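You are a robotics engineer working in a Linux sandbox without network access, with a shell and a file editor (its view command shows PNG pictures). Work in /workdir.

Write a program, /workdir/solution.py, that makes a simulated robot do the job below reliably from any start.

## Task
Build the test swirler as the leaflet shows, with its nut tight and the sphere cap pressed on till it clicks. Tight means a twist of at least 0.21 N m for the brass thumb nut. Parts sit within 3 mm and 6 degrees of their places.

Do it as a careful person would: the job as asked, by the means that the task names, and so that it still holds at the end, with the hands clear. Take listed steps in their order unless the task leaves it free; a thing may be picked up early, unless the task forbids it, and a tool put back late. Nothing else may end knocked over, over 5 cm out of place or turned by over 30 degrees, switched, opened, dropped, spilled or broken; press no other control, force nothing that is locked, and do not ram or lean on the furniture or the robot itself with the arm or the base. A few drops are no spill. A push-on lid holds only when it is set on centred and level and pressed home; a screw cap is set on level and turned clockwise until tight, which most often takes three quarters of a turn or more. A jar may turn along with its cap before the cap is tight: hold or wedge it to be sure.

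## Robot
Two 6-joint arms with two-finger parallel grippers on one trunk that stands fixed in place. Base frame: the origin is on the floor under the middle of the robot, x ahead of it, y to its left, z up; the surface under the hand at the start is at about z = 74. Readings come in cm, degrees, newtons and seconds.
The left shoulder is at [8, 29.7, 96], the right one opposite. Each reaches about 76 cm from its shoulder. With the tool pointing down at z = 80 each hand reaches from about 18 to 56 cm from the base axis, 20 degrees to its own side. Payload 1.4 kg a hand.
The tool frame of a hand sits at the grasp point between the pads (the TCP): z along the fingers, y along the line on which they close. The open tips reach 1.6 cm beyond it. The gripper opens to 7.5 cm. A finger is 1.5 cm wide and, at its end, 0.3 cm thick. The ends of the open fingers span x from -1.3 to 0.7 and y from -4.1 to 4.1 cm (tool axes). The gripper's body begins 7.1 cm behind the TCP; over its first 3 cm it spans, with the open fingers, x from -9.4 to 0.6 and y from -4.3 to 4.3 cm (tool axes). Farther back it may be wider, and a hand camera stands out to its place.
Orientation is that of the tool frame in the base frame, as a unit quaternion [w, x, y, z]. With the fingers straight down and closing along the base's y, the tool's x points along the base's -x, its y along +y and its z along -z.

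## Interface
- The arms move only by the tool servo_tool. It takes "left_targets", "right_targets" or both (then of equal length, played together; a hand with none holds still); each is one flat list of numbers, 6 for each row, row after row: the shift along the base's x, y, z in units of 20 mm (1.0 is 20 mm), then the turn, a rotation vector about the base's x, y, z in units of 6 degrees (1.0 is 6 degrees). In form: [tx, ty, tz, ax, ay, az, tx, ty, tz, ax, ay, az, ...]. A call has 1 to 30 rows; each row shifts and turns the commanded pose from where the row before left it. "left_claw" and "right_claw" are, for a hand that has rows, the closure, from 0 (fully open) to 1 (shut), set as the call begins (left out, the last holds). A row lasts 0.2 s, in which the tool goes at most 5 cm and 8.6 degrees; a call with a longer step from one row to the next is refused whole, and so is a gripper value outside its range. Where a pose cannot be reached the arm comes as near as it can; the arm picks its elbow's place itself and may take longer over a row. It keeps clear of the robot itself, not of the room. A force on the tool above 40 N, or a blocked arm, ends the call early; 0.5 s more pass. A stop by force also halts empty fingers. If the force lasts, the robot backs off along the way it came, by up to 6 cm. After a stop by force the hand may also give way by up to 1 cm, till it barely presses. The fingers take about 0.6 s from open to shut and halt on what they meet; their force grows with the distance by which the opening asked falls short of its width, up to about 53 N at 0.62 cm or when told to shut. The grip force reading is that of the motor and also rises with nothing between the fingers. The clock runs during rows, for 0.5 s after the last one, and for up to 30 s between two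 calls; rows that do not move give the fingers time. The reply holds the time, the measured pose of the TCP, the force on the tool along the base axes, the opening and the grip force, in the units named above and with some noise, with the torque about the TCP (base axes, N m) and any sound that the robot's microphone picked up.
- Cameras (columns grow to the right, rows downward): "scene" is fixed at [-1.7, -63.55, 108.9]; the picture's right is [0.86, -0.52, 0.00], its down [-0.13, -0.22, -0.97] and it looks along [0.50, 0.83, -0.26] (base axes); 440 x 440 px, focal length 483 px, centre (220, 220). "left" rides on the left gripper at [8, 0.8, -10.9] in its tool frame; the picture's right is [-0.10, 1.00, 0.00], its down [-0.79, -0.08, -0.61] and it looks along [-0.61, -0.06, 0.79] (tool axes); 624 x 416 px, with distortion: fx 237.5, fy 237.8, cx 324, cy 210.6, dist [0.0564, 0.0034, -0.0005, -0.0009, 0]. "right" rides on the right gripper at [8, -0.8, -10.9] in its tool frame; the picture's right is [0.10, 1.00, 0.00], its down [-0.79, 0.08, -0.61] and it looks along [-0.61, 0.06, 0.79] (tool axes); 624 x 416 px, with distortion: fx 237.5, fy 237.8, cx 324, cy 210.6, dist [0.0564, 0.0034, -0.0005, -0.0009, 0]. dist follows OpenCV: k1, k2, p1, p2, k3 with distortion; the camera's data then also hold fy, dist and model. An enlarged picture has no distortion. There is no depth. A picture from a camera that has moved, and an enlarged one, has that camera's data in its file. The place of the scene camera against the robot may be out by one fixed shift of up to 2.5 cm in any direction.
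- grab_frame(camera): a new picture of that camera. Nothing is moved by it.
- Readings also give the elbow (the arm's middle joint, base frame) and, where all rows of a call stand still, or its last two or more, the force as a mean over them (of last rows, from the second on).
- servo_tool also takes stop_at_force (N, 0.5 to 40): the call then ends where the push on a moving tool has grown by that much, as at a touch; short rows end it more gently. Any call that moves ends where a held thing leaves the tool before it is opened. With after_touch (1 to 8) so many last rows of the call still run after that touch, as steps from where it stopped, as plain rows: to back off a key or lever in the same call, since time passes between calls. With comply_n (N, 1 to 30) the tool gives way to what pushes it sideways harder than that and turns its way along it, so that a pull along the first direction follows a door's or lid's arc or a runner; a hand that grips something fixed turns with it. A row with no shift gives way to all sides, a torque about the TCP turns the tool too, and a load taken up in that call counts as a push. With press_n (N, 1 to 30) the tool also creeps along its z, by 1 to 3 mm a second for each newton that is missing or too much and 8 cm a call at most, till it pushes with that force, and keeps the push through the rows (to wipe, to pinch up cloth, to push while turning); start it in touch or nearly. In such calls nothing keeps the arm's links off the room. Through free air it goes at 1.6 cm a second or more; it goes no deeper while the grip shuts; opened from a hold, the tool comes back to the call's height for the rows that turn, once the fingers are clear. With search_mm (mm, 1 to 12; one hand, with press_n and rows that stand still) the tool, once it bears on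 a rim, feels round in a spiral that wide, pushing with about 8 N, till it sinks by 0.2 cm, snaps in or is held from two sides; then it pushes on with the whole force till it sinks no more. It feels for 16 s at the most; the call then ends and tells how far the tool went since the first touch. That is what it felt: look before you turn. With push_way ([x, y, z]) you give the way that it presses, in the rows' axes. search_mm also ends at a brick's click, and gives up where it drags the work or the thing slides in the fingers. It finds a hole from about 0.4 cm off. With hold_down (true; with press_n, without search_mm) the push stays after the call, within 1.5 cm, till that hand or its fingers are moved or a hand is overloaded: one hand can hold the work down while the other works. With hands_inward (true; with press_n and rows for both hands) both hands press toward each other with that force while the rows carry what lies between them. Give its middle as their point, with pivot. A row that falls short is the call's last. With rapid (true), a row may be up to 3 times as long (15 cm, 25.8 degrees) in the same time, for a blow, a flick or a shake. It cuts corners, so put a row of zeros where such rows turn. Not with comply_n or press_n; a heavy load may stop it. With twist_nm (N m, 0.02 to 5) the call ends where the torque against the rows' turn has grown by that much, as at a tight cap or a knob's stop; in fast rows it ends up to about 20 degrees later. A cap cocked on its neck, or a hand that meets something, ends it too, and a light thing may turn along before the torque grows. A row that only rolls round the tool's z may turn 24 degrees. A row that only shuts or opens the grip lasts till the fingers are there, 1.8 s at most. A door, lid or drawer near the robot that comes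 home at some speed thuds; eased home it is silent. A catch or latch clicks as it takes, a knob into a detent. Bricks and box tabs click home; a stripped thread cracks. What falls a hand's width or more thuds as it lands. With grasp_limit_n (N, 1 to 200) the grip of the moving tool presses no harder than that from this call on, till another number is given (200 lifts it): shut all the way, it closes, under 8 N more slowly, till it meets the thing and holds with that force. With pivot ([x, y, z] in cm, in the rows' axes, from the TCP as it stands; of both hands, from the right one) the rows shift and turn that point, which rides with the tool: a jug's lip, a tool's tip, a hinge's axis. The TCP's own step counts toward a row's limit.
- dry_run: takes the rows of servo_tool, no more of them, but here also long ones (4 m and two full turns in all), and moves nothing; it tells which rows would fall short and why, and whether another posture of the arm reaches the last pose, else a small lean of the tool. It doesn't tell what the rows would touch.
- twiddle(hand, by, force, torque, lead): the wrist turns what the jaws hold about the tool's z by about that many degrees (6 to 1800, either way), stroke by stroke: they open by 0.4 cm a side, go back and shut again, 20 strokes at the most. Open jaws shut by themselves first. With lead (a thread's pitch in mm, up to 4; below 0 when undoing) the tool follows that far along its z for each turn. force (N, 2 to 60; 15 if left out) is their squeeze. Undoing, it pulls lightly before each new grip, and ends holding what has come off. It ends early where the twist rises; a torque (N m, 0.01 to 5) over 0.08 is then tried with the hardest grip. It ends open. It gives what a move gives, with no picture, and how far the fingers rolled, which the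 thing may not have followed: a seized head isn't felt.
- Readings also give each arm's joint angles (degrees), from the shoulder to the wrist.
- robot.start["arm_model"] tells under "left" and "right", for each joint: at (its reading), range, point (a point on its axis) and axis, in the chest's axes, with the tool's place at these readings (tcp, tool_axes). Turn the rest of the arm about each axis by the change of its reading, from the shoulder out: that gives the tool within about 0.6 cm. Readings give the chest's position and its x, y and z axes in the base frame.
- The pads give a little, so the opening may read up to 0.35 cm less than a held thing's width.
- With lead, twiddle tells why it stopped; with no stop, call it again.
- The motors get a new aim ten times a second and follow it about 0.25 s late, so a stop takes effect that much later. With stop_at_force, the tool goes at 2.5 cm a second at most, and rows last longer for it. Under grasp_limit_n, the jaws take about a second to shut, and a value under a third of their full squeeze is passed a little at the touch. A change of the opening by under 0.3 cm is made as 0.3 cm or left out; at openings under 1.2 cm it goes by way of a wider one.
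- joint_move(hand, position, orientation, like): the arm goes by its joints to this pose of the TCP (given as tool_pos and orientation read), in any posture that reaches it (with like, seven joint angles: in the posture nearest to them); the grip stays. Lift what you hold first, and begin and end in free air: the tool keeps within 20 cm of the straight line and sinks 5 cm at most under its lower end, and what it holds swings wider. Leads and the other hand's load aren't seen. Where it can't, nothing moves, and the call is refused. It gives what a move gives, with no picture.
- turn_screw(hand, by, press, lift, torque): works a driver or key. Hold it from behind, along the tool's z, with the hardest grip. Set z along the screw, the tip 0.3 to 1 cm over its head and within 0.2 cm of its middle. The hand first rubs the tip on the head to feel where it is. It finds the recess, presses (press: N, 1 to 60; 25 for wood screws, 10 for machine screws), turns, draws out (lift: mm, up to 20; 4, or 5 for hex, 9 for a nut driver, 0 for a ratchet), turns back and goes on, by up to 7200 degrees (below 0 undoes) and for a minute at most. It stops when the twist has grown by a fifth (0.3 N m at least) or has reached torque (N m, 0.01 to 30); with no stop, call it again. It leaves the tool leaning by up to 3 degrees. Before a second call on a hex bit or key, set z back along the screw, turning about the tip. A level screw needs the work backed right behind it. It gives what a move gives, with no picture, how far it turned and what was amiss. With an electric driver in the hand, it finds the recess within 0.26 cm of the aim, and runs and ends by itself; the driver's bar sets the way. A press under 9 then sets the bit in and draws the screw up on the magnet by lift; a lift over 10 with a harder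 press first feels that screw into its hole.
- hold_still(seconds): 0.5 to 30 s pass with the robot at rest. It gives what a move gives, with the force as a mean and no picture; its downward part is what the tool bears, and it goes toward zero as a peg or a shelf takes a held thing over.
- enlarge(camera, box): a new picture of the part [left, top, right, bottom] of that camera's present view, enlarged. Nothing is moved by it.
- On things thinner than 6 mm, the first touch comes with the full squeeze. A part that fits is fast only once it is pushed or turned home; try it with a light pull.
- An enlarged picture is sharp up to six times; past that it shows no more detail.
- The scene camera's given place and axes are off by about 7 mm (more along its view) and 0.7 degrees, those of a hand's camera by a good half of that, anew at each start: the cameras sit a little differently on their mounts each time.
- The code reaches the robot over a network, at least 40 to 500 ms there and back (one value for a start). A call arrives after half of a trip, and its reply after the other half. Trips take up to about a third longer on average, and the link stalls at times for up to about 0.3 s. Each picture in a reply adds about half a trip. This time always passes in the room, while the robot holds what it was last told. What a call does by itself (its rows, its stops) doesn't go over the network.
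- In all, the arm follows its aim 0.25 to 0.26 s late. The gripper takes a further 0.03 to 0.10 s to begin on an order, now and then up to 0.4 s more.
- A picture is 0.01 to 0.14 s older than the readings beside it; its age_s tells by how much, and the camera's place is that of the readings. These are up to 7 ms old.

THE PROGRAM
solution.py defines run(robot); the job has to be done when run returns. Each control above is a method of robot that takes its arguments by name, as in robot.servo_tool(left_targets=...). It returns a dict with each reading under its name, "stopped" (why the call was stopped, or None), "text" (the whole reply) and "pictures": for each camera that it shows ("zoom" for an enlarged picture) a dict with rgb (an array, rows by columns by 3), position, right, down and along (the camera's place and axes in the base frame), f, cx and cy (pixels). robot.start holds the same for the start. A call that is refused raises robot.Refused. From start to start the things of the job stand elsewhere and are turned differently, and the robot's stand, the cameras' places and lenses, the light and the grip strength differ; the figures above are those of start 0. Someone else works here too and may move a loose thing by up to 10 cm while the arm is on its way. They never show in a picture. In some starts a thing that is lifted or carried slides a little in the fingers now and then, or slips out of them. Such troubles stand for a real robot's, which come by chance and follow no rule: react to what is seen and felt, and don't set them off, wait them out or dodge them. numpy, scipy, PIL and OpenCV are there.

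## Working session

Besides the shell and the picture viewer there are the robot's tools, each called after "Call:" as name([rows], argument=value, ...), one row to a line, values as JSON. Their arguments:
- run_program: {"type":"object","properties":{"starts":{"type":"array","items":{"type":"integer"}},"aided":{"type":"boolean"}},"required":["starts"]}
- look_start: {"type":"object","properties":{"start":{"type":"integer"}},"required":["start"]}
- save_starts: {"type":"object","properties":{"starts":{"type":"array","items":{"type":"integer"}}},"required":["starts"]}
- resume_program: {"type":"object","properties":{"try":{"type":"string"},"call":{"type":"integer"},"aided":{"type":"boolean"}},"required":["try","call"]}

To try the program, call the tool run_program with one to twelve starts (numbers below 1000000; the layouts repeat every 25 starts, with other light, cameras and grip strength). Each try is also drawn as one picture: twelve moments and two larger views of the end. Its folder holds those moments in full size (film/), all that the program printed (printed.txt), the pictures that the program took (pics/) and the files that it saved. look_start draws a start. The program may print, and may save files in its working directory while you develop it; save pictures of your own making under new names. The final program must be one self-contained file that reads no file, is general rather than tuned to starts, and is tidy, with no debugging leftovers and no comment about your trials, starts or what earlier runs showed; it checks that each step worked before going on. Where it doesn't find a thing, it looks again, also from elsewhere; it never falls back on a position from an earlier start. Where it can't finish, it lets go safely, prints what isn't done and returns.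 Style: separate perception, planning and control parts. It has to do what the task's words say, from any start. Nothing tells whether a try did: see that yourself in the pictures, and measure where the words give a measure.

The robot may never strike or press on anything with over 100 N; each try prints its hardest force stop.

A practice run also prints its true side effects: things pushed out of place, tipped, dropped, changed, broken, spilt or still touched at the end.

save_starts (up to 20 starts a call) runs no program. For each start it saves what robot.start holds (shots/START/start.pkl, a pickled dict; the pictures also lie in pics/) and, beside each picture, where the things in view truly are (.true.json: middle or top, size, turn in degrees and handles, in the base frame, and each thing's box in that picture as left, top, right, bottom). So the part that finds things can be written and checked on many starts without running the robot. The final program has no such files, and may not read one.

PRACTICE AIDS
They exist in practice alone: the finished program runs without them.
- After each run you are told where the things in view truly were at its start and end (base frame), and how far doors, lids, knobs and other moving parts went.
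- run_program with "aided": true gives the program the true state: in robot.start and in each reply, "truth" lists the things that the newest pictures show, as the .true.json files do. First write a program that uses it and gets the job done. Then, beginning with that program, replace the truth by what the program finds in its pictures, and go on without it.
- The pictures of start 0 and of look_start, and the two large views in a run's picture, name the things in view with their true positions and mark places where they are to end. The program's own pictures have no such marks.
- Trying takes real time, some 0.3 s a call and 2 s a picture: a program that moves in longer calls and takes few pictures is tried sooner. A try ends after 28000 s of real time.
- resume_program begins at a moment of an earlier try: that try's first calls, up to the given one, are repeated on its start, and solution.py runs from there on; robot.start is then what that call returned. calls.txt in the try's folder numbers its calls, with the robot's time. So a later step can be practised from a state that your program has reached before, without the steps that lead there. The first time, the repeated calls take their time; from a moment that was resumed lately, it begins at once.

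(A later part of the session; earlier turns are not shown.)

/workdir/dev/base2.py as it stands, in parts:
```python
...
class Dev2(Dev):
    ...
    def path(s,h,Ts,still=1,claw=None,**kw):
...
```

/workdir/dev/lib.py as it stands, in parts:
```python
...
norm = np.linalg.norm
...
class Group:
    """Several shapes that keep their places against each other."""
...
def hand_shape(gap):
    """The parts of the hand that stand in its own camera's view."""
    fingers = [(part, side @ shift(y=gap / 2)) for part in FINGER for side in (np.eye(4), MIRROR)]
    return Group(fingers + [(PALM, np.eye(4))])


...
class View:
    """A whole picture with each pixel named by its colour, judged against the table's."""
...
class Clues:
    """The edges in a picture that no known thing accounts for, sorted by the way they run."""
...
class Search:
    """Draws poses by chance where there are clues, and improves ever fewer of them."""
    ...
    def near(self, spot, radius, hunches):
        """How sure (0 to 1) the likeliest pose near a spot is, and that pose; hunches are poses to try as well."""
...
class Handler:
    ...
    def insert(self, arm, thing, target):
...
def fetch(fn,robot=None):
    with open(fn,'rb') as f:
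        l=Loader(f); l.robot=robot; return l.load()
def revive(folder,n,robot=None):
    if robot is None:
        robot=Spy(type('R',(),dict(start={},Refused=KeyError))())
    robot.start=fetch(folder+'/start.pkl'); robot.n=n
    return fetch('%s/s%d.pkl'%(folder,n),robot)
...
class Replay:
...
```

Call:
run_program(starts=[50,51,52,53,54,55,56,57,58,59,60,61])

```text
start 50: the program ran to its end; ended at 1260 s after 624 calls; force stops 0; side effects: none; picture: runs/027_start50/film.png
truly, at the start (base frame, cm): swirler back plate middle [44.6, 13.3, 80.8], turned -177.0 degrees; swirler vane middle [39.5, 41.4, 76.5], turned -112.0 degrees; swirler vane middle [36.9, 35.1, 76.5], turned -112.0 degrees; swirler vane middle [43.0, 40.0, 76.5], turned -112.0 degrees; swirler vane middle [40.5, 33.7, 76.5], turned -112.0 degrees; swirler vane middle [46.6, 38.5, 76.5], turned -112.0 degrees; swirler vane middle [44.0, 32.2, 76.5], turned -112.0 degrees; swirler vane middle [50.1, 37.1, 76.5], turned -112.0 degrees; swirler vane middle [47.5, 30.8, 76.5], turned -112.0 degrees; swirler vane middle [53.6, 35.7, 76.5], turned -112.0 degrees; swirler hub middle [61.7, 17.5, 76.7], turned 96.0 degrees; swirler shroud middle [49.9, -5.6, 76.0], turned 76.0 degrees; neck plug middle [34.0, -13.4, 75.1], turned 98.0 degrees; clamp collar middle [49.4, -26.6, 74.4], turned 89.0 degrees; brass thumb nut middle [31.2, 6.3, 74.7], turned -164.0 degrees; sphere cap middle [37.8, -0.4, 75.0], turned 42.0 degrees
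truly, at the end (base frame, cm): swirler back plate middle [44.6, 13.3, 80.8], turned -177.0 degrees; swirler vane middle [49.1, 11.9, 76.5], turned -167.0 degrees; swirler vane middle [47.2, 9.3, 76.5], turned 153.0 degrees; swirler vane middle [40.9, 16.1, 76.5], turned -7.0 degrees; swirler vane middle [46.8, 17.5, 76.5], turned -87.0 degrees; swirler vane middle [41.2, 10.1, 76.5], turned 73.0 degrees; swirler hub middle [44.7, 13.3, 78.1], turned 94.0 degrees; swirler shroud middle [44.7, 13.4, 80.0], turned 88.0 degrees; neck plug middle [44.7, 13.3, 82.5], turned 140.0 degrees; clamp collar middle [44.7, 13.3, 84.0], turned 112.0 degrees; brass thumb nut middle [44.6, 13.3, 85.2], turned -6.0 degrees; sphere cap middle [44.6, 13.3, 88.2], turned -109.0 degrees; strap clamp middle [32.8, -45.7, 74.5], turned -90.0 degrees; locating dowel middle [39.1, -38.5, 77.2], turned -90.0 degrees; rest button middle [39.1, -33.5, 76.3], turned -90.0 degrees; clamp thumb nut middle [32.8, -54.5, 74.7], turned 180.0 degrees
truly, parts that move: door lever turns from 0 (shut) to 40 (open) degrees: -0 at the start, -0 to -0 on the way, -0 at the end
The swirler is built.

start 51: the program ran to its end; ended at 1209 s after 516 calls; force stops 0; side effects: none; picture: runs/027_start51/film.png
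truly, at the start (base frame, cm): swirler back plate middle [49.8, 22.4, 80.8], turned -99.0 degrees; swirler vane middle [44.2, 48.3, 76.5], turned -75.0 degrees; swirler vane middle [46.0, 41.7, 76.5], turned -75.0 degrees; swirler vane middle [47.9, 49.2, 76.5], turned -75.0 degrees; swirler vane middle [49.6, 42.7, 76.5], turned -75.0 degrees; swirler vane middle [51.6, 50.2, 76.5], turned -75.0 degrees; swirler vane middle [53.3, 43.6, 76.5], turned -75.0 degrees; swirler vane middle [55.3, 51.2, 76.5], turned -75.0 degrees; swirler vane middle [57.0, 44.6, 76.5], turned -75.0 degrees; swirler vane middle [58.9, 52.1, 76.5], turned -75.0 degrees; swirler hub middle [31.1, 14.7, 76.7], turned 67.0 degrees; swirler shroud middle [55.1, 1.0, 76.0], turned -138.0 degrees; neck plug middle [31.0, 2.3, 75.1], turned 79.0 degrees; clamp collar middle [37.6, 11.0, 74.4], turned 160.0 degrees; brass thumb nut middle [62.5, 20.5, 74.7], turned 170.0 degrees; sphere cap middle [38.8, 1.0, 75.0], turned 38.0 degrees
truly, at the end (base frame, cm): swirler back plate middle [49.9, 22.6, 80.8], turned 1.0 degrees; swirler vane middle [47.6, 18.4, 76.5], turned 91.0 degrees; swirler vane middle [54.6, 22.7, 76.5], turned -148.0 degrees; swirler vane middle [50.6, 27.2, 76.5], turned -68.0 degrees; swirler vane middle [45.5, 24.1, 76.5], turned 11.0 degrees; swirler vane middle [53.4, 25.7, 76.5], turned -108.0 degrees; swirler vane middle [53.6, 19.7, 76.5], turned 172.0 degrees; swirler vane middle [45.5, 20.9, 76.5], turned 52.0 degrees; swirler vane middle [47.5, 26.6, 76.5], turned -28.0 degrees; swirler vane middle [50.8, 18.0, 76.5], turned -48.0 degrees; swirler hub middle [49.9, 22.6, 78.1], turned 84.0 degrees; swirler shroud middle [50.0, 22.7, 80.0], turned -122.0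 degrees; brass thumb nut middle [61.0, 20.7, 74.7], turned 170.0 degrees; sphere cap middle [38.8, 1.0, 75.0], turned 38.0 degrees; clamp thumb nut middle [32.8, -44.5, 74.7], turned 180.0 degrees; strap clamp middle [32.8, -35.7, 74.5], turned -90.0 degrees
Trouble: no grip takes the vane to its place
Trouble: no grip takes the vane to its place
Trouble: no place for the nut as it is held
Trouble: there is nowhere to leave the nut
Trouble: there is nowhere to leave the nut
Trouble: there is nowhere to leave the nut
Trouble: there is nowhere to leave the nut
Trouble: there is nowhere to leave the nut
Trouble: there is nowhere to leave the nut
Trouble: there is nowhere to leave the nut
Trouble: there is nowhere to leave the nut
Trouble: there is nowhere to leave the nut
Trouble: there is nowhere to leave the nut
Trouble: there is nowhere to leave the nut
Trouble: there is nowhere to leave the nut
Trouble: there is nowhere to leave the nut
Trouble: there is nowhere to leave the nut
Trouble: there is nowhere to leave the nut
Trouble: there is nowhere to leave the nut
Trouble: there is nowhere to leave the nut
Not done: nut put on, nut tightened, sphere cap put on

start 52: the program ran to its end; ended at 1959 s after 829 calls; force stops 0; side effects: none; picture: runs/027_start52/film.png
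truly, at the start (base frame, cm): swirler back plate middle [45.4, 12.8, 80.8], turned -75.0 degrees; swirler vane middle [33.0, 40.8, 76.5], turned -108.0 degrees; swirler vane middle [30.9, 34.3, 76.5], turned -108.0 degrees; swirler vane middle [36.6, 39.6, 76.5], turned -108.0 degrees; swirler vane middle [34.5, 33.1, 76.5], turned -108.0 degrees; swirler vane middle [40.2, 38.4, 76.5], turned -108.0 degrees; swirler vane middle [38.1, 32.0, 76.5], turned -108.0 degrees; swirler vane middle [43.8, 37.3, 76.5], turned -108.0 degrees; swirler vane middle [41.7, 30.8, 76.5], turned -108.0 degrees; swirler vane middle [47.5, 36.1, 76.5], turned -108.0 degrees; swirler hub middle [60.9, 34.1, 76.7], turned 101.0 degrees; swirler shroud middle [54.5, -10.1, 76.0], turned 24.0 degrees; neck plug middle [30.2, 11.0, 75.1], turned 114.0 degrees; clamp collar middle [28.5, 1.7, 74.4], turned 149.0 degrees; brass thumb nut middle [31.1, -7.2, 74.7], turned -8.0 degrees; sphere cap middle [39.7, -17.3, 75.0], turned 171.0 degrees
truly, at the end (base frame, cm): swirler back plate middle [46.2, 13.6, 80.8], turned 1.0 degrees; swirler vane middle [43.9, 9.5, 76.5], turned 91.0 degrees; swirler vane middle [47.1, 9.0, 76.5], turned 131.0 degrees; swirler vane middle [43.8, 17.6, 76.5], turned -29.0 degrees; swirler vane middle [41.8, 15.2, 76.5], turned 11.0 degrees; swirler vane middle [49.9, 10.7, 76.5], turned 171.0 degrees; swirler vane middle [41.8, 11.9, 76.5], turned 51.0 degrees; swirler vane middle [49.8, 16.7, 76.5], turned -109.0 degrees; swirler hub middle [46.3, 13.7, 78.1], turned 152.0 degrees; swirler shroud middle [46.2, 13.5, 80.0], turned 3.0 degrees; neck plug middle [46.2, 13.6, 82.5], turned 89.0 degrees; clamp collar middle [46.2, 13.6, 84.0], turned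 56.0 degrees; brass thumb nut middle [46.2, 13.6, 85.2], turned 111.0 degrees; sphere cap middle [46.2, 13.6, 88.2], turned 19.0 degrees; strap clamp middle [32.8, -40.7, 74.5], turned -90.0 degrees; locating dowel middle [39.1, -33.5, 77.2], turned -90.0 degrees
Trouble: the shroud is not where it was
Trouble: the neck plug does not go in
Trouble: the shroud is in the way of the neck plug
The swirler is built.

start 53: the program ran to its end; ended at 1886 s after 834 calls; force stops 0; side effects: none; picture: runs/027_start53/film.png
truly, at the start (base frame, cm): swirler back plate middle [56.0, 13.5, 80.8], turned 110.0 degrees; swirler vane middle [43.5, 40.8, 76.5], turned -117.0 degrees; swirler vane middle [40.5, 34.7, 76.5], turned -117.0 degrees; swirler vane middle [46.9, 39.1, 76.5], turned -117.0 degrees; swirler vane middle [43.9, 33.0, 76.5], turned -117.0 degrees; swirler vane middle [50.3, 37.4, 76.5], turned -117.0 degrees; swirler vane middle [47.3, 31.3, 76.5], turned -117.0 degrees; swirler vane middle [53.7, 35.7, 76.5], turned -117.0 degrees; swirler vane middle [50.7, 29.6, 76.5], turned -117.0 degrees; swirler vane middle [57.1, 34.0, 76.5], turned -117.0 degrees; swirler hub middle [32.4, 23.7, 76.7], turned -63.0 degrees; swirler shroud middle [47.8, -7.7, 76.0], turned -178.0 degrees; neck plug middle [34.4, 10.8, 75.1], turned 79.0 degrees; clamp collar middle [62.1, -2.6, 74.4], turned 129.0 degrees; brass thumb nut middle [35.9, -20.7, 74.7], turned -1.0 degrees; sphere cap middle [35.6, -5.0, 75.0], turned -29.0 degrees
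truly, at the end (base frame, cm): swirler back plate middle [46.0, 16.9, 80.8], turned 70.0 degrees; swirler vane middle [49.0, 13.2, 76.5], turned 160.0 degrees; swirler vane middle [45.9, 12.1, 76.5], turned 120.0 degrees; swirler shroud middle [46.1, 16.9, 80.0], turned -147.0 degrees; neck plug middle [46.0, 16.9, 82.5], turned 155.0 degrees; clamp collar middle [46.0, 16.8, 84.0], turned 152.0 degrees; brass thumb nut middle [46.0, 16.9, 85.2], turned -102.0 degrees; sphere cap middle [46.0, 16.9, 88.2], turned 4.0 degrees; strap clamp middle [32.8, -45.7, 74.5], turned -90.0 degrees; locating dowel middle [39.1, -38.5, 77.2], turned -90.0 degrees; rest button middle [39.1, -33.5, 76.3], turned -90.0 degrees; clamp thumb nut middle [32.8, -54.5, 74.7], turned 180.0 degrees; short sphere post middle [44.3, -33.5, 77.7], turned -90.0 degrees; rest button middle [44.3, -38.5, 76.3], turned -90.0 degrees; pin holder middle [44.3, -36.0, 74.9], turned -90.0 degrees; vane holder middle [48.7, 34.3, 74.7], turned -117.0 degrees
Trouble: the back plate is not where it was
Trouble: the back plate is not where it was
Trouble: the back plate is not where it was
Trouble: the back plate is not where it was
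Trouble: the back plate is not where it was
Trouble: the collar is not where it was
The swirler is built.

start 54: the program ran to its end; ended at 1495 s after 741 calls; force stops 0; side effects: none; picture: runs/027_start54/film.png
truly, at the start (base frame, cm): swirler back plate middle [51.2, 10.0, 80.8], turned -155.0 degrees; swirler vane middle [47.7, 40.1, 76.5], turned -108.0 degrees; swirler vane middle [45.6, 33.6, 76.5], turned -108.0 degrees; swirler vane middle [51.3, 38.9, 76.5], turned -108.0 degrees; swirler vane middle [49.2, 32.4, 76.5], turned -108.0 degrees; swirler vane middle [54.9, 37.7, 76.5], turned -108.0 degrees; swirler vane middle [52.8, 31.2, 76.5], turned -108.0 degrees; swirler vane middle [58.5, 36.5, 76.5], turned -108.0 degrees; swirler vane middle [56.4, 30.0, 76.5], turned -108.0 degrees; swirler vane middle [62.1, 35.3, 76.5], turned -108.0 degrees; swirler hub middle [34.4, 39.3, 76.7], turned 6.0 degrees; swirler shroud middle [49.4, -16.1, 76.0], turned 52.0 degrees; neck plug middle [33.8, 3.6, 75.1], turned -165.0 degrees; clamp collar middle [28.7, 16.5, 74.4], turned -171.0 degrees; brass thumb nut middle [35.8, 21.4, 74.7], turned 154.0 degrees; sphere cap middle [35.2, -25.0, 75.0], turned 97.0 degrees
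truly, at the end (base frame, cm): swirler back plate middle [44.3, 14.7, 80.8], turned -5.0 degrees; swirler vane middle [44.6, 10.1, 76.5], turned 125.0 degrees; swirler vane middle [40.1, 16.8, 76.5], turned 4.0 degrees; swirler vane middle [48.1, 17.4, 76.5], turned 64.0 degrees; swirler vane middle [48.9, 14.3, 76.5], turned 24.0 degrees; swirler vane middle [47.6, 11.4, 76.5], turned 165.0 degrees; swirler hub middle [44.3, 14.8, 78.1], turned -126.0 degrees; swirler shroud middle [44.4, 14.7, 80.0], turned 69.0 degrees; neck plug middle [44.3, 14.7, 82.5], turned -147.0 degrees; clamp collar middle [44.3, 14.7, 84.0], turned -129.0 degrees; brass thumb nut middle [44.3, 14.7, 85.2], turned -74.0 degrees; sphere cap middle [44.3, 14.7, 88.2], turned 112.0 degrees; locating dowel middle [39.1, -38.5, 77.2], turned -90.0 degrees; strap clamp middle [32.8, -45.7, 74.5], turned -90.0 degrees; rest button middle [39.1, -33.5, 76.3], turned -90.0 degrees; short sphere post middle [44.3, -33.5, 77.7], turned -90.0 degrees
truly, parts that move: door lever turns from 0 (shut) to 40 (open) degrees: -0 at the start, -0 to -0 on the way, -0 at the end
Trouble: the neck plug does not go in
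The swirler is built.

start 55: the program did not end by itself; ended at 933 s after 428 calls; force stops 0; side effects: none; picture: runs/027_start55/film.png
truly, at the start (base frame, cm): swirler back plate middle [58.6, 9.3, 80.8], turned -174.0 degrees; swirler vane middle [43.8, 34.8, 76.5], turned -91.0 degrees; swirler vane middle [43.7, 28.0, 76.5], turned -91.0 degrees; swirler vane middle [47.6, 34.7, 76.5], turned -91.0 degrees; swirler vane middle [47.5, 27.9, 76.5], turned -91.0 degrees; swirler vane middle [51.4, 34.6, 76.5], turned -91.0 degrees; swirler vane middle [51.3, 27.8, 76.5], turned -91.0 degrees; swirler vane middle [55.2, 34.5, 76.5], turned -91.0 degrees; swirler vane middle [55.1, 27.7, 76.5], turned -91.0 degrees; swirler vane middle [59.0, 34.4, 76.5], turned -91.0 degrees; swirler hub middle [39.5, 12.3, 76.7], turned -174.0 degrees; swirler shroud middle [59.1, -8.5, 76.0], turned -78.0 degrees; neck plug middle [37.8, -7.8, 75.1], turned 139.0 degrees; clamp collar middle [46.0, 2.0, 74.4], turned -101.0 degrees; brass thumb nut middle [44.7, -15.8, 74.7], turned 92.0 degrees; sphere cap middle [41.5, 2.5, 75.0], turned -123.0 degrees
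truly, at the end (base frame, cm): swirler back plate middle [44.1, 13.2, 80.8], turned -170.0 degrees; swirler vane middle [48.2, 15.7, 76.9], turned 60.0 degrees; swirler vane middle [47.2, 9.6, 76.5], turned 160.0 degrees; swirler vane middle [42.5, 17.7, 76.5], turned -40.0 degrees; swirler vane middle [48.7, 12.4, 76.5], turned -160.0 degrees; swirler vane middle [40.1, 15.6, 76.5], turned 0.0 degrees; swirler vane middle [45.8, 17.6, 76.5], turned -80.0 degrees; swirler vane middle [39.5, 12.4, 76.5], turned -140.0 degrees; swirler vane middle [41.1, 9.6, 76.5], turned 80.0 degrees; swirler vane middle [44.1, 8.5, 76.5], turned 120.0 degrees; swirler hub middle [44.2, 13.2, 78.1], turned 5.0 degrees; swirler shroud middle [58.4, -8.2, 76.0], turned -82.0 degrees; neck plug middle [37.8, -7.8, 75.1], turned 139.0 degrees; clamp collar middle [46.0, 2.0, 74.4], turned -101.0 degrees; brass thumb nut middle [44.7, -15.8, 74.7], turned 92.0 degrees; sphere cap middle [41.5, 2.5, 75.0], turned -123.0 degrees
Trouble: a part has slipped out of the left hand
Trouble: a part has slipped out of the left hand

start 56: the program ran to its end; ended at 1597 s after 695 calls; force stops 0; side effects: none; picture: runs/027_start56/film.png
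truly, at the start (base frame, cm): swirler back plate middle [53.9, 12.3, 80.8], turned 152.0 degrees; swirler vane middle [44.9, 35.4, 76.5], turned -91.0 degrees; swirler vane middle [44.7, 28.6, 76.5], turned -91.0 degrees; swirler vane middle [48.7, 35.3, 76.5], turned -91.0 degrees; swirler vane middle [48.5, 28.5, 76.5], turned -91.0 degrees; swirler vane middle [52.5, 35.2, 76.5], turned -91.0 degrees; swirler vane middle [52.3, 28.4, 76.5], turned -91.0 degrees; swirler vane middle [56.3, 35.1, 76.5], turned -91.0 degrees; swirler vane middle [56.1, 28.3, 76.5], turned -91.0 degrees; swirler vane middle [60.1, 35.0, 76.5], turned -91.0 degrees; swirler hub middle [36.5, 37.3, 76.7], turned -69.0 degrees; swirler shroud middle [48.0, -7.2, 76.0], turned -92.0 degrees; neck plug middle [43.0, -19.8, 75.1], turned -134.0 degrees; clamp collar middle [38.2, 12.8, 74.4], turned 92.0 degrees; brass thumb nut middle [32.6, -20.1, 74.7], turned 100.0 degrees; sphere cap middle [57.0, -19.6, 75.0], turned 47.0 degrees
truly, at the end (base frame, cm): swirler back plate middle [34.3, 3.2, 80.8], turned -69.0 degrees; swirler vane middle [30.2, 0.8, 76.5], turned 60.0 degrees; swirler vane middle [31.3, 6.8, 76.5], turned 161.0 degrees; swirler vane middle [38.4, 0.9, 76.5], turned -179.0 degrees; swirler vane middle [38.9, 4.1, 76.5], turned 40.0 degrees; swirler vane middle [32.7, -1.2, 76.5], turned -79.0 degrees; swirler vane middle [37.3, 6.8, 76.5], turned 81.0 degrees; swirler vane middle [35.9, -1.2, 76.5], turned -39.0 degrees; swirler hub middle [34.2, 3.2, 78.1], turned -29.0 degrees; swirler shroud middle [34.3, 3.1, 80.0], turned -89.0 degrees; neck plug middle [34.3, 3.1, 82.5], turned 158.0 degrees; clamp collar middle [34.2, 3.2, 84.0], turned 3.0 degrees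; brass thumb nut middle [34.3, 3.2, 85.2], turned 58.0 degrees; sphere cap middle [34.3, 3.2, 88.2], turned -127.0 degrees; strap clamp middle [32.8, -45.7, 74.5], turned -90.0 degrees; locating dowel middle [39.1, -38.5, 77.2], turned -90.0 degrees
Trouble: the shroud does not sit well
Trouble: the back plate is not where it was
The swirler is built.

start 57: the program ran to its end; ended at 1590 s after 729 calls; force stops 0; side effects: none; picture: runs/027_start57/film.png
truly, at the start (base frame, cm): swirler back plate middle [48.4, 5.0, 80.8], turned -78.0 degrees; swirler vane middle [38.0, 28.3, 76.5], turned -97.0 degrees; swirler vane middle [37.2, 21.6, 76.5], turned -97.0 degrees; swirler vane middle [41.8, 27.9, 76.5], turned -97.0 degrees; swirler vane middle [41.0, 21.1, 76.5], turned -97.0 degrees; swirler vane middle [45.6, 27.4, 76.5], turned -97.0 degrees; swirler vane middle [44.8, 20.7, 76.5], turned -97.0 degrees; swirler vane middle [49.4, 26.9, 76.5], turned -97.0 degrees; swirler vane middle [48.5, 20.2, 76.5], turned -97.0 degrees; swirler vane middle [53.1, 26.5, 76.5], turned -97.0 degrees; swirler hub middle [64.9, 36.4, 76.7], turned 45.0 degrees; swirler shroud middle [48.3, -12.9, 76.0], turned 6.0 degrees; neck plug middle [70.3, 23.8, 75.1], turned -174.0 degrees; clamp collar middle [36.8, -2.4, 74.4], turned 139.0 degrees; brass thumb nut middle [40.5, -24.0, 74.7], turned 31.0 degrees; sphere cap middle [46.4, -25.2, 75.0], turned -175.0 degrees
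truly, at the end (base frame, cm): swirler back plate middle [41.1, 7.4, 80.8], turned 42.0 degrees; swirler vane middle [44.5, 10.6, 76.5], turned -108.0 degrees; swirler vane middle [45.7, 7.5, 76.5], turned 32.0 degrees; swirler vane middle [41.7, 12.1, 76.5], turned -68.0 degrees; swirler vane middle [36.7, 5.6, 76.5], turned 52.0 degrees; swirler vane middle [44.7, 4.5, 76.5], turned 172.0 degrees; swirler vane middle [38.8, 3.2, 76.5], turned 92.0 degrees; swirler vane middle [38.6, 11.4, 76.5], turned -28.0 degrees; swirler vane middle [36.6, 8.8, 76.5], turned 12.0 degrees; swirler vane middle [42.0, 2.8, 76.5], turned 132.0 degrees; swirler shroud middle [41.2, 7.3, 80.0], turned 23.0 degrees; neck plug middle [41.1, 7.3, 82.5], turned 156.0 degrees; clamp collar middle [41.1, 7.4, 84.0], turned -135.0 degrees; brass thumb nut middle [41.1, 7.4, 85.2], turned -74.0 degrees; sphere cap middle [41.1, 7.4, 88.2], turned -133.0 degrees; rest button middle [44.1, -38.5, 76.3], turned -90.0 degrees
Trouble: the shroud does not sit well
Trouble: the sphere cap is not where it was
The swirler is built.

start 58: the program ran to its end; ended at 1385 s after 657 calls; force stops 0; side effects: none; picture: runs/027_start58/film.png
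truly, at the start (base frame, cm): swirler back plate middle [49.9, 7.2, 80.8], turned 87.0 degrees; swirler vane middle [45.6, 31.1, 76.5], turned -95.0 degrees; swirler vane middle [45.1, 24.3, 76.5], turned -95.0 degrees; swirler vane middle [49.4, 30.8, 76.5], turned -95.0 degrees; swirler vane middle [48.9, 24.0, 76.5], turned -95.0 degrees; swirler vane middle [53.2, 30.5, 76.5], turned -95.0 degrees; swirler vane middle [52.6, 23.7, 76.5], turned -95.0 degrees; swirler vane middle [57.0, 30.1, 76.5], turned -95.0 degrees; swirler vane middle [56.4, 23.4, 76.5], turned -95.0 degrees; swirler vane middle [60.8, 29.8, 76.5], turned -95.0 degrees; swirler hub middle [37.9, 31.3, 76.7], turned 37.0 degrees; swirler shroud middle [39.3, -15.8, 76.0], turned 36.0 degrees; neck plug middle [32.6, 17.8, 75.1], turned 135.0 degrees; clamp collar middle [53.3, -9.5, 74.4], turned 34.0 degrees; brass thumb nut middle [31.1, 7.1, 74.7], turned -154.0 degrees; sphere cap middle [37.2, 2.4, 75.0], turned 76.0 degrees
truly, at the end (base frame, cm): swirler back plate middle [42.5, 10.7, 80.8], turned -62.0 degrees; swirler vane middle [37.7, 10.8, 76.5], turned 28.0 degrees; swirler vane middle [41.5, 6.1, 76.5], turned 108.0 degrees; swirler vane middle [44.9, 14.7, 76.5], turned -91.0 degrees; swirler vane middle [38.8, 7.8, 76.5], turned -111.0 degrees; swirler vane middle [41.8, 15.4, 76.5], turned 129.0 degrees; swirler vane middle [44.7, 6.6, 76.5], turned 149.0 degrees; swirler vane middle [46.9, 12.2, 76.5], turned 49.0 degrees; swirler hub middle [42.4, 10.7, 78.1], turned -76.0 degrees; swirler shroud middle [42.5, 10.8, 80.0], turned 76.0 degrees; neck plug middle [42.5, 10.7, 82.5], turned 170.0 degrees; brass thumb nut middle [42.4, 10.7, 85.2], turned 20.0 degrees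; sphere cap middle [42.4, 10.7, 88.2], turned -124.0 degrees; locating dowel middle [39.1, -38.5, 77.2], turned -90.0 degrees; strap clamp middle [32.8, -45.7, 74.5], turned -90.0 degrees; rest button middle [39.1, -33.5, 76.3], turned -90.0 degrees
The swirler is built.

start 59: the program ran to its end; ended at 1766 s after 854 calls; force stops 0; side effects: none; picture: runs/027_start59/film.png
truly, at the start (base frame, cm): swirler back plate middle [62.5, 8.5, 80.8], turned -2.0 degrees; swirler vane middle [49.1, 32.9, 76.5], turned -104.0 degrees; swirler vane middle [47.4, 26.3, 76.5], turned -104.0 degrees; swirler vane middle [52.8, 32.0, 76.5], turned -104.0 degrees; swirler vane middle [51.1, 25.4, 76.5], turned -104.0 degrees; swirler vane middle [56.4, 31.1, 76.5], turned -104.0 degrees; swirler vane middle [54.8, 24.5, 76.5], turned -104.0 degrees; swirler vane middle [60.1, 30.2, 76.5], turned -104.0 degrees; swirler vane middle [58.5, 23.6, 76.5], turned -104.0 degrees; swirler vane middle [63.8, 29.3, 76.5], turned -104.0 degrees; swirler hub middle [50.2, 12.2, 76.7], turned 122.0 degrees; swirler shroud middle [54.5, -22.9, 76.0], turned -97.0 degrees; neck plug middle [37.9, 8.6, 75.1], turned -127.0 degrees; clamp collar middle [41.4, -8.0, 74.4], turned -151.0 degrees; brass thumb nut middle [47.8, -11.1, 74.7], turned -104.0 degrees; sphere cap middle [39.4, -20.2, 75.0], turned -55.0 degrees
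truly, at the end (base frame, cm): swirler back plate middle [37.3, 28.2, 80.8], turned -106.0 degrees; swirler vane middle [33.4, 25.6, 76.5], turned 64.0 degrees; swirler vane middle [36.0, 23.6, 76.5], turned 104.0 degrees; swirler vane middle [34.1, 31.6, 76.5], turned -16.0 degrees; swirler vane middle [39.3, 23.8, 76.5], turned 144.0 degrees; swirler vane middle [41.6, 26.1, 76.5], turned -176.0 degrees; swirler hub middle [37.4, 28.2, 78.1], turned 59.0 degrees; swirler shroud middle [37.5, 28.2, 80.0], turned 155.0 degrees; neck plug middle [37.4, 28.2, 82.5], turned -101.0 degrees; clamp collar middle [37.4, 28.2, 84.0], turned 142.0 degrees; brass thumb nut middle [37.4, 28.2, 85.2], turned 148.0 degrees; sphere cap middle [37.4, 28.2, 88.2], turned -58.0 degrees; rest button middle [44.1, -38.5, 76.3], turned -90.0 degrees; locating dowel middle [44.1, -43.5, 77.2], turned -90.0 degrees; strap clamp middle [37.8, -50.7, 74.5], turned -90.0 degrees; rest button middle [49.3, -43.5, 76.3], turned -90.0 degrees
Trouble: the hub is not where it was
Trouble: the neck plug does not sit well
The swirler is built.

start 60: the program ran to its end; ended at 1607 s after 761 calls; force stops 0; side effects: none; picture: runs/027_start60/film.png
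truly, at the start (base frame, cm): swirler back plate middle [60.7, 12.6, 80.8], turned -9.0 degrees; swirler vane middle [46.9, 34.1, 76.5], turned -88.0 degrees; swirler vane middle [47.1, 27.3, 76.5], turned -88.0 degrees; swirler vane middle [50.7, 34.2, 76.5], turned -88.0 degrees; swirler vane middle [50.9, 27.4, 76.5], turned -88.0 degrees; swirler vane middle [54.5, 34.3, 76.5], turned -88.0 degrees; swirler vane middle [54.7, 27.5, 76.5], turned -88.0 degrees; swirler vane middle [58.3, 34.4, 76.5], turned -88.0 degrees; swirler vane middle [58.5, 27.6, 76.5], turned -88.0 degrees; swirler vane middle [62.1, 34.5, 76.5], turned -88.0 degrees; swirler hub middle [38.7, 26.2, 76.7], turned -31.0 degrees; swirler shroud middle [52.7, -5.9, 76.0], turned 3.0 degrees; neck plug middle [34.5, 13.5, 75.1], turned 5.0 degrees; clamp collar middle [34.5, -3.5, 74.4], turned 68.0 degrees; brass thumb nut middle [41.3, 5.1, 74.7], turned 64.0 degrees; sphere cap middle [45.8, 12.0, 75.0], turned 100.0 degrees
truly, at the end (base frame, cm): swirler back plate middle [45.9, 15.8, 80.8], turned -22.0 degrees; swirler vane middle [48.1, 11.6, 76.5], turned -32.0 degrees; swirler vane middle [42.2, 12.9, 76.5], turned -112.0 degrees; swirler vane middle [44.9, 11.2, 76.5], turned -72.0 degrees; swirler vane middle [41.2, 16.0, 76.5], turned -152.0 degrees; swirler hub middle [46.0, 15.8, 78.1], turned 18.0 degrees; swirler shroud middle [46.0, 15.7, 80.0], turned 11.0 degrees; neck plug middle [46.0, 15.8, 82.5], turned -50.0 degrees; clamp collar middle [45.9, 15.7, 84.0], turned 24.0 degrees; brass thumb nut middle [45.9, 15.8, 85.2], turned -120.0 degrees; sphere cap middle [45.9, 15.8, 88.2], turned 146.0 degrees; door lever middle [8.9, 52.2, 102.1], turned to -0.0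 degrees (shut 0.0, open 40.0); strap clamp middle [37.8, -45.7, 74.5], turned -90.0 degrees; locating dowel middle [44.1, -38.5, 77.2], turned -90.0 degrees; rest button middle [44.1, -33.5, 76.3], turned -90.0 degrees; short sphere post middle [49.3, -33.5, 77.7], turned -90.0 degrees
truly, parts that move: door lever turns from 0 (shut) to 40 (open) degrees: -0 at the start, -0 to -0 on the way, -0 at the end
Trouble: a part has slipped out of the left hand
The swirler is built.

start 61: the program ran to its end; ended at 1593 s after 745 calls; force stops 0; side effects: none; picture: runs/027_start61/film.png
truly, at the start (base frame, cm): swirler back plate middle [53.2, 13.6, 80.8], turned -100.0 degrees; swirler vane middle [39.6, 34.8, 76.5], turned -89.0 degrees; swirler vane middle [39.7, 28.0, 76.5], turned -89.0 degrees; swirler vane middle [43.4, 34.8, 76.5], turned -89.0 degrees; swirler vane middle [43.5, 28.0, 76.5], turned -89.0 degrees; swirler vane middle [47.2, 34.8, 76.5], turned -89.0 degrees; swirler vane middle [47.3, 28.0, 76.5], turned -89.0 degrees; swirler vane middle [51.0, 34.9, 76.5], turned -89.0 degrees; swirler vane middle [51.1, 28.1, 76.5], turned -89.0 degrees; swirler vane middle [54.8, 34.9, 76.5], turned -89.0 degrees; swirler hub middle [31.6, 39.3, 76.7], turned -33.0 degrees; swirler shroud middle [47.6, -7.3, 76.0], turned -127.0 degrees; neck plug middle [31.0, 3.0, 75.1], turned -15.0 degrees; clamp collar middle [28.9, -3.1, 74.4], turned 71.0 degrees; brass thumb nut middle [30.8, 19.6, 74.7], turned -147.0 degrees; sphere cap middle [41.4, 14.8, 75.0], turned -175.0 degrees
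truly, at the end (base frame, cm): swirler back plate middle [44.6, 13.8, 80.8], turned -92.0 degrees; swirler vane middle [49.2, 12.8, 76.5], turned -162.0 degrees; swirler vane middle [43.1, 18.3, 76.5], turned -42.0 degrees; swirler vane middle [41.4, 10.3, 76.5], turned 78.0 degrees; swirler vane middle [40.6, 16.3, 76.5], turned -2.0 degrees; swirler vane middle [44.4, 9.1, 76.5], turned 118.0 degrees; swirler vane middle [46.3, 18.1, 76.5], turned -82.0 degrees; swirler vane middle [48.7, 16.0, 76.5], turned -122.0 degrees; swirler shroud middle [44.7, 13.8, 80.0], turned -99.0 degrees; neck plug middle [44.6, 13.8, 82.5], turned 12.0 degrees; brass thumb nut middle [44.6, 13.8, 85.2], turned 107.0 degrees; sphere cap middle [44.6, 13.8, 88.2], turned 179.0 degrees; strap clamp middle [32.8, -45.7, 74.5], turned -90.0 degrees; locating dowel middle [39.1, -38.5, 77.2], turned -90.0 degrees; rest button middle [39.1, -33.5, 76.3], turned -90.0 degrees; clamp thumb nut middle [32.8, -54.5, 74.7], turned 180.0 degrees
Trouble: the neck plug does not go in
The swirler is built.
```

```bash
cd /workdir; cp -r src bak/src_027; dev/brief.sh runs/027_start55 | tail -12; tail -25 runs/027_start55/notes.txt | cut -c1-220; cat runs/027_start55/printed.txt | tail; ls runs/027_start55 | head -80 | tr '\n' ' '; tail -5 runs/027_start55/calls.txt | cut -c1-200
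```

```text
166 hub(34,1)l c1.5 w2.0 l25/25 >plate in0.5 h0.2 s(-0.03 -0.01 0.06 0)
187 vane(43,28)l c0.3 w0.5 l0/0 >plate in0.4 s(0.08 0.01 0.20 0)
209 vane(47,28)l c0.4 w0.5 l0/0 >plate in0.4 s(0.11 -0.01 0.14 0)
227 vane(51,28)l c0.5 w3.6 l0/0 >plate in0.3 s(0.03 -0.01 0.14 1)
249 vane(55,28)l c0.5 w0.5 l0/0 >plate in0.4 s(0.05 0.04 0.22 0)
268 vane(51,34)l c0.8 w3.6 l0/0 >plate in0.3 s(0.02 -0.02 0.04 1)
289 vane(44,35)l c1.6 w0.5 l25/25 >plate slid(0.03 -0.79 -3) in0.5 s(-0.02 0.03 0.21 1)
309 vane(55,34)l c1.4 w0.5 l15/15 >plate in0.4 s(-0.08 0.00 -0.08 1)
328 vane(48,35)l c1.9 w3.6 l0/0 >plate in0.3 s(-0.01 -0.05 0.11 0)
349 vane(59,34)l c1.0 w3.6 l15/15 >rack in0.3 s(0.09 0.17 0.04 3)
368 vane(43,28)l c0.6 w0.5 l0/0 >plate slid(-0.00 -0.40 -2) in0.4 s(0.09 -0.02 0.23 0)
391 shroud(59,-9)l c2.0 w5.2 l48/48 >plate {400 !! TROUBLE a part has slipped out of the left hand} {416 * inspected shroud [59.17 -9.28 75.50] 10 -> 0.82 [58.11 -8.60 75.85] 0.16}
381   fit held vane 0.40 20 [-0.00 0.00 -0.40 -3.11 -1.77 0.01]
387 mouth [0.01 -0.03 -0.22 0.08 0.03 -0.11]
388 in [0.03 -0.08 0.38 -0.02 0.09 -0.11] [-0.6, 1.0, 1.6]
390 ## clock 825.40 cpu 140.45 shroud put on
391   fit back plate 0.53 1454 [-0.07 0.09 0.15 0.03 0.30 -0.17]
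391   fit vane 0.50 212 [0.09 -0.02 0.23 -0.05 -0.18 0.50]
391 seated [0.09 -0.02 0.23 -0.05 -0.18 0.50]
391 ## clock 825.40 cpu 141.58 shroud put on
391 == shroud [58.73 -8.88 76.00] left cost 2.03 w 5.20 lean 48.00 48.00 to back plate
392   route -0.14 17
394   fit shroud 0.66 882 [0.05 -0.16 0.23 -0.44 -0.21 -0.00]
398 shut shroud 5.16 5.20 [-0.03 -0.05 0.05] [0.02 -0.02 -0.14 -0.16 -0.35 0.07]
400 !! TROUBLE a part has slipped out of the left hand
403 ## clock 851.10 cpu 142.76 shroud put on
403   route -0.80 26
404   route -0.80 24
407   route -0.80 20
410   route -0.80 8
413   route -0.80 26
416   found 0.82 [58.09 -8.60 75.87] 0.16 0.82 [58.01 -8.63 75.98] 0.19 0.82 [58.03 -8.66 75.99] 0.19
416 * inspected shroud [59.17 -9.28 75.50] 10 -> 0.82 [58.11 -8.60 75.85] 0.16
416   route -0.80 12
419   route -0.80 17
422   route -0.80 16
425   route -0.80 20
Trouble: a part has slipped out of the left hand
Trouble: a part has slipped out of the left hand
calls.txt eyes film film.png fits notes.txt pics printed.txt s0.pkl s112.pkl s113.pkl s125.pkl s150.pkl s165.pkl s166.pkl s186.pkl s187.pkl s208.pkl s209.pkl s226.pkl s227.pkl s248.pkl s249.pkl s267.pkl s268.pkl s288.pkl s289.pkl s308.pkl s309.pkl s327.pkl s328.pkl s348.pkl s349.pkl s367.pkl s368.pkl s390.pkl s391.pkl s403.pkl s99.pkl search416.pkl search428.pkl solution.py start.pkl views147.pkl views30.pkl views79.pkl views99.pkl 424 925.6 s enlarge
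425 925.9 s grab_frame
426 932.5 s servo_tool
427 932.7 s enlarge
428 933.0 s grab_frame
```

```bash
cd /workdir && dev/brief.sh runs/027_start51 | tail -28 | cut -c1-400; grep -n -A14 '== nut' runs/027_start51/notes.txt | cut -c1-200
```

```text
=== runs/027_start51

94 hub(31,15)l c1.3 w2.0 l25/25 >plate in-0.1 h0.0 s(-0.01 0.03 0.05 0)
113 vane(49,43)l c0.4 w3.6 l0/0 >plate in1.2 in1.3 in1.2 in0.3 s(0.02 -0.04 0.13 1)
161 vane(45,42)l c0.4 w0.5 l0/0 >plate in0.4 s(0.07 0.00 0.21 0)
180 vane(44,49)l c0.7 w3.6 l0/0 >plate in0.8 in0.3 s(-0.03 -0.02 0.08 1)
212 vane(53,44)l c0.8 w0.5 l0/0 >plate in0.4 s(0.05 -0.00 0.15 0)
235 vane(47,50)l c1.0 w3.6 l0/0 >plate in0.5 s(-0.02 -0.07 0.17 0)
257 vane(56,45)l c0.6 w3.6 l15/15 >rack in0.2 s(-0.04 -0.10 0.42 3)
280 vane(53,44)l c0.9 w0.5 l0/0 >plate in0.2 s(0.10 0.02 0.19 0)
298 vane(51,51)l c1.5 w0.5 l25/25 >rack slid(-0.05 -0.72 -1) in0.0 s(-0.13 -0.05 0.23 1)
317 vane(45,42)l c1.4 w0.5 l0/0 >plate in0.4 s(0.07 -0.02 0.15 1)
340 vane(55,52)l c2.2 w3.6 l48/48 >rack in0.3 s(-0.11 -0.03 0.04 0)
360 vane(49,43)l c1.8 w3.6 l0/0 >plate in0.5 s(0.01 -0.02 0.08 0) {378 !! TROUBLE no grip takes the vane to its place} {379 !! TROUBLE no grip takes the vane to its place}
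379 vane(58,53)l c2.4 w3.6 l48/48 >rack slid(-0.01 0.10 4) in0.3 s(-0.11 0.01 0.04 0)
397 plate(50,23)l c1.2 w0.8 l0/0 >(50,23,122)
414 vane(46,42)l c0.6 w0.5 l0/0 >plate in0.3 s(-0.08 0.02 0.18 0)
434 shroud(55,1)l c1.3 w5.2 l25/25 >plate in0.1 h0.0 sFalse {463 * checked 4 [0.18 0.07 0.04 -0.22 -0.04 -0.00] 0.22}
463 plug(31,2)l c0.5 w2.2 l0/0 >plate in0.4 h0.3 s(0.01 -0.09 0.02 0)
482 collar(38,11)l c0.6 w2.2 l0/0 >plate in0.5 h0.1 s(0.03 0.02 0.02 1)
502 nut(62,21)l c4.0 w12.9 l35/35 >(39,13,0) {511 !! TROUBLE no place for the nut as it is held} {512 !! TROUBLE there is nowhere to leave the nut} {512 !! TROUBLE there is nowhere to leave the nut} {512 !! TROUBLE there is nowhere to leave the nut} {512 !! TROUBLE there is nowhere to leave the nut} {512 !! TROUBLE there is nowhere to leave the nut} {512 !! TROUBLE there is nowhere to leave the nu
516 ## end 1208.60 cpu 191.67
465:502 == nut [62.38 21.37 74.75] left cost 4.01 w 12.95 lean 35.00 35.00 to [39.00 13.00 74.00 0.00 0.00 0.00]
466-503   route -0.15 19
467-505   fit nut 0.82 306 [-0.03 -0.18 0.10 -0.18 -0.21 -0.00]
468-510 shut nut 2.89 2.95 [-0.08 0.05 -0.19] [0.05 -0.00 -0.16 -0.28 0.14 -0.12]
469-511 lifted [-0.50 -0.00 2.21 -0.07 1.47 -0.29] [0.1, 0.0, -1.3]
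470-511 !! TROUBLE no place for the nut as it is held
471-512 ## clock 1196.20 cpu 189.12 nut put on
472-512 !! TROUBLE there is nowhere to leave the nut
473-512 ## clock 1196.20 cpu 189.24 nut put on
474-512 !! TROUBLE there is nowhere to leave the nut
475-512 ## clock 1196.20 cpu 189.34 nut put on
476-512 !! TROUBLE there is nowhere to leave the nut
477-512 ## clock 1196.20 cpu 189.44 nut put on
478-512 !! TROUBLE there is nowhere to leave the nut
479-512 ## clock 1196.20 cpu 189.54 nut put on
```

```bash
cd /workdir && cat > /tmp/mem.py <<'E'
import sys,resource; sys.path.insert(0,'/workdir/dev')
from lib import *
f='runs/027_start55'
j=revive(f,403)
print(resource.getrusage(0).ru_maxrss/1e3)
R=Replay(f) if os.path.exists(f+'/log.pkl') else None
kind,pics,world,a=fetch(f+'/search428.pkl',j.arms['left'].robot)
spot=a[0]
clues=[]
for pic,whole,hand,read in pics:
    known=[(t.kind.shape,t.pose) for t in world.things if norm(t.middle-spot)<30]
    tool=j.handler.eyes.calibration.tool(hand,read)
    clues.append(Clues(pic,View(whole,hand,read,[]),Group([(hand_shape(7.5),tool)]+known),spot))
print(resource.getrusage(0).ru_maxrss/1e3)
t=time.time(); print(Search(kind,clues,world).near(*a),time.time()-t)
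print(resource.getrusage(0).ru_maxrss/1e3)
E
python3 /tmp/mem.py; free -m; cat /sys/fs/cgroup/memory.max /sys/fs/cgroup/memory.peak /sys/fs/cgroup/memory.events 2>/dev/null; nproc
```

```text
289.028
337.136
(np.float64(0.8064050820720784), array([[ 0.77,  0.64, -0.  , 58.09],
       [-0.64,  0.77,  0.  , -8.61],
       [ 0.  , -0.  ,  1.  , 73.88],
       [ 0.  ,  0.  ,  0.  ,  1.  ]])) 37.577584981918335
700.664
               total        used        free      shared  buff/cache   available
Mem:            3984         343        2918          13         968        3640
Swap:              0           0           0
2
```

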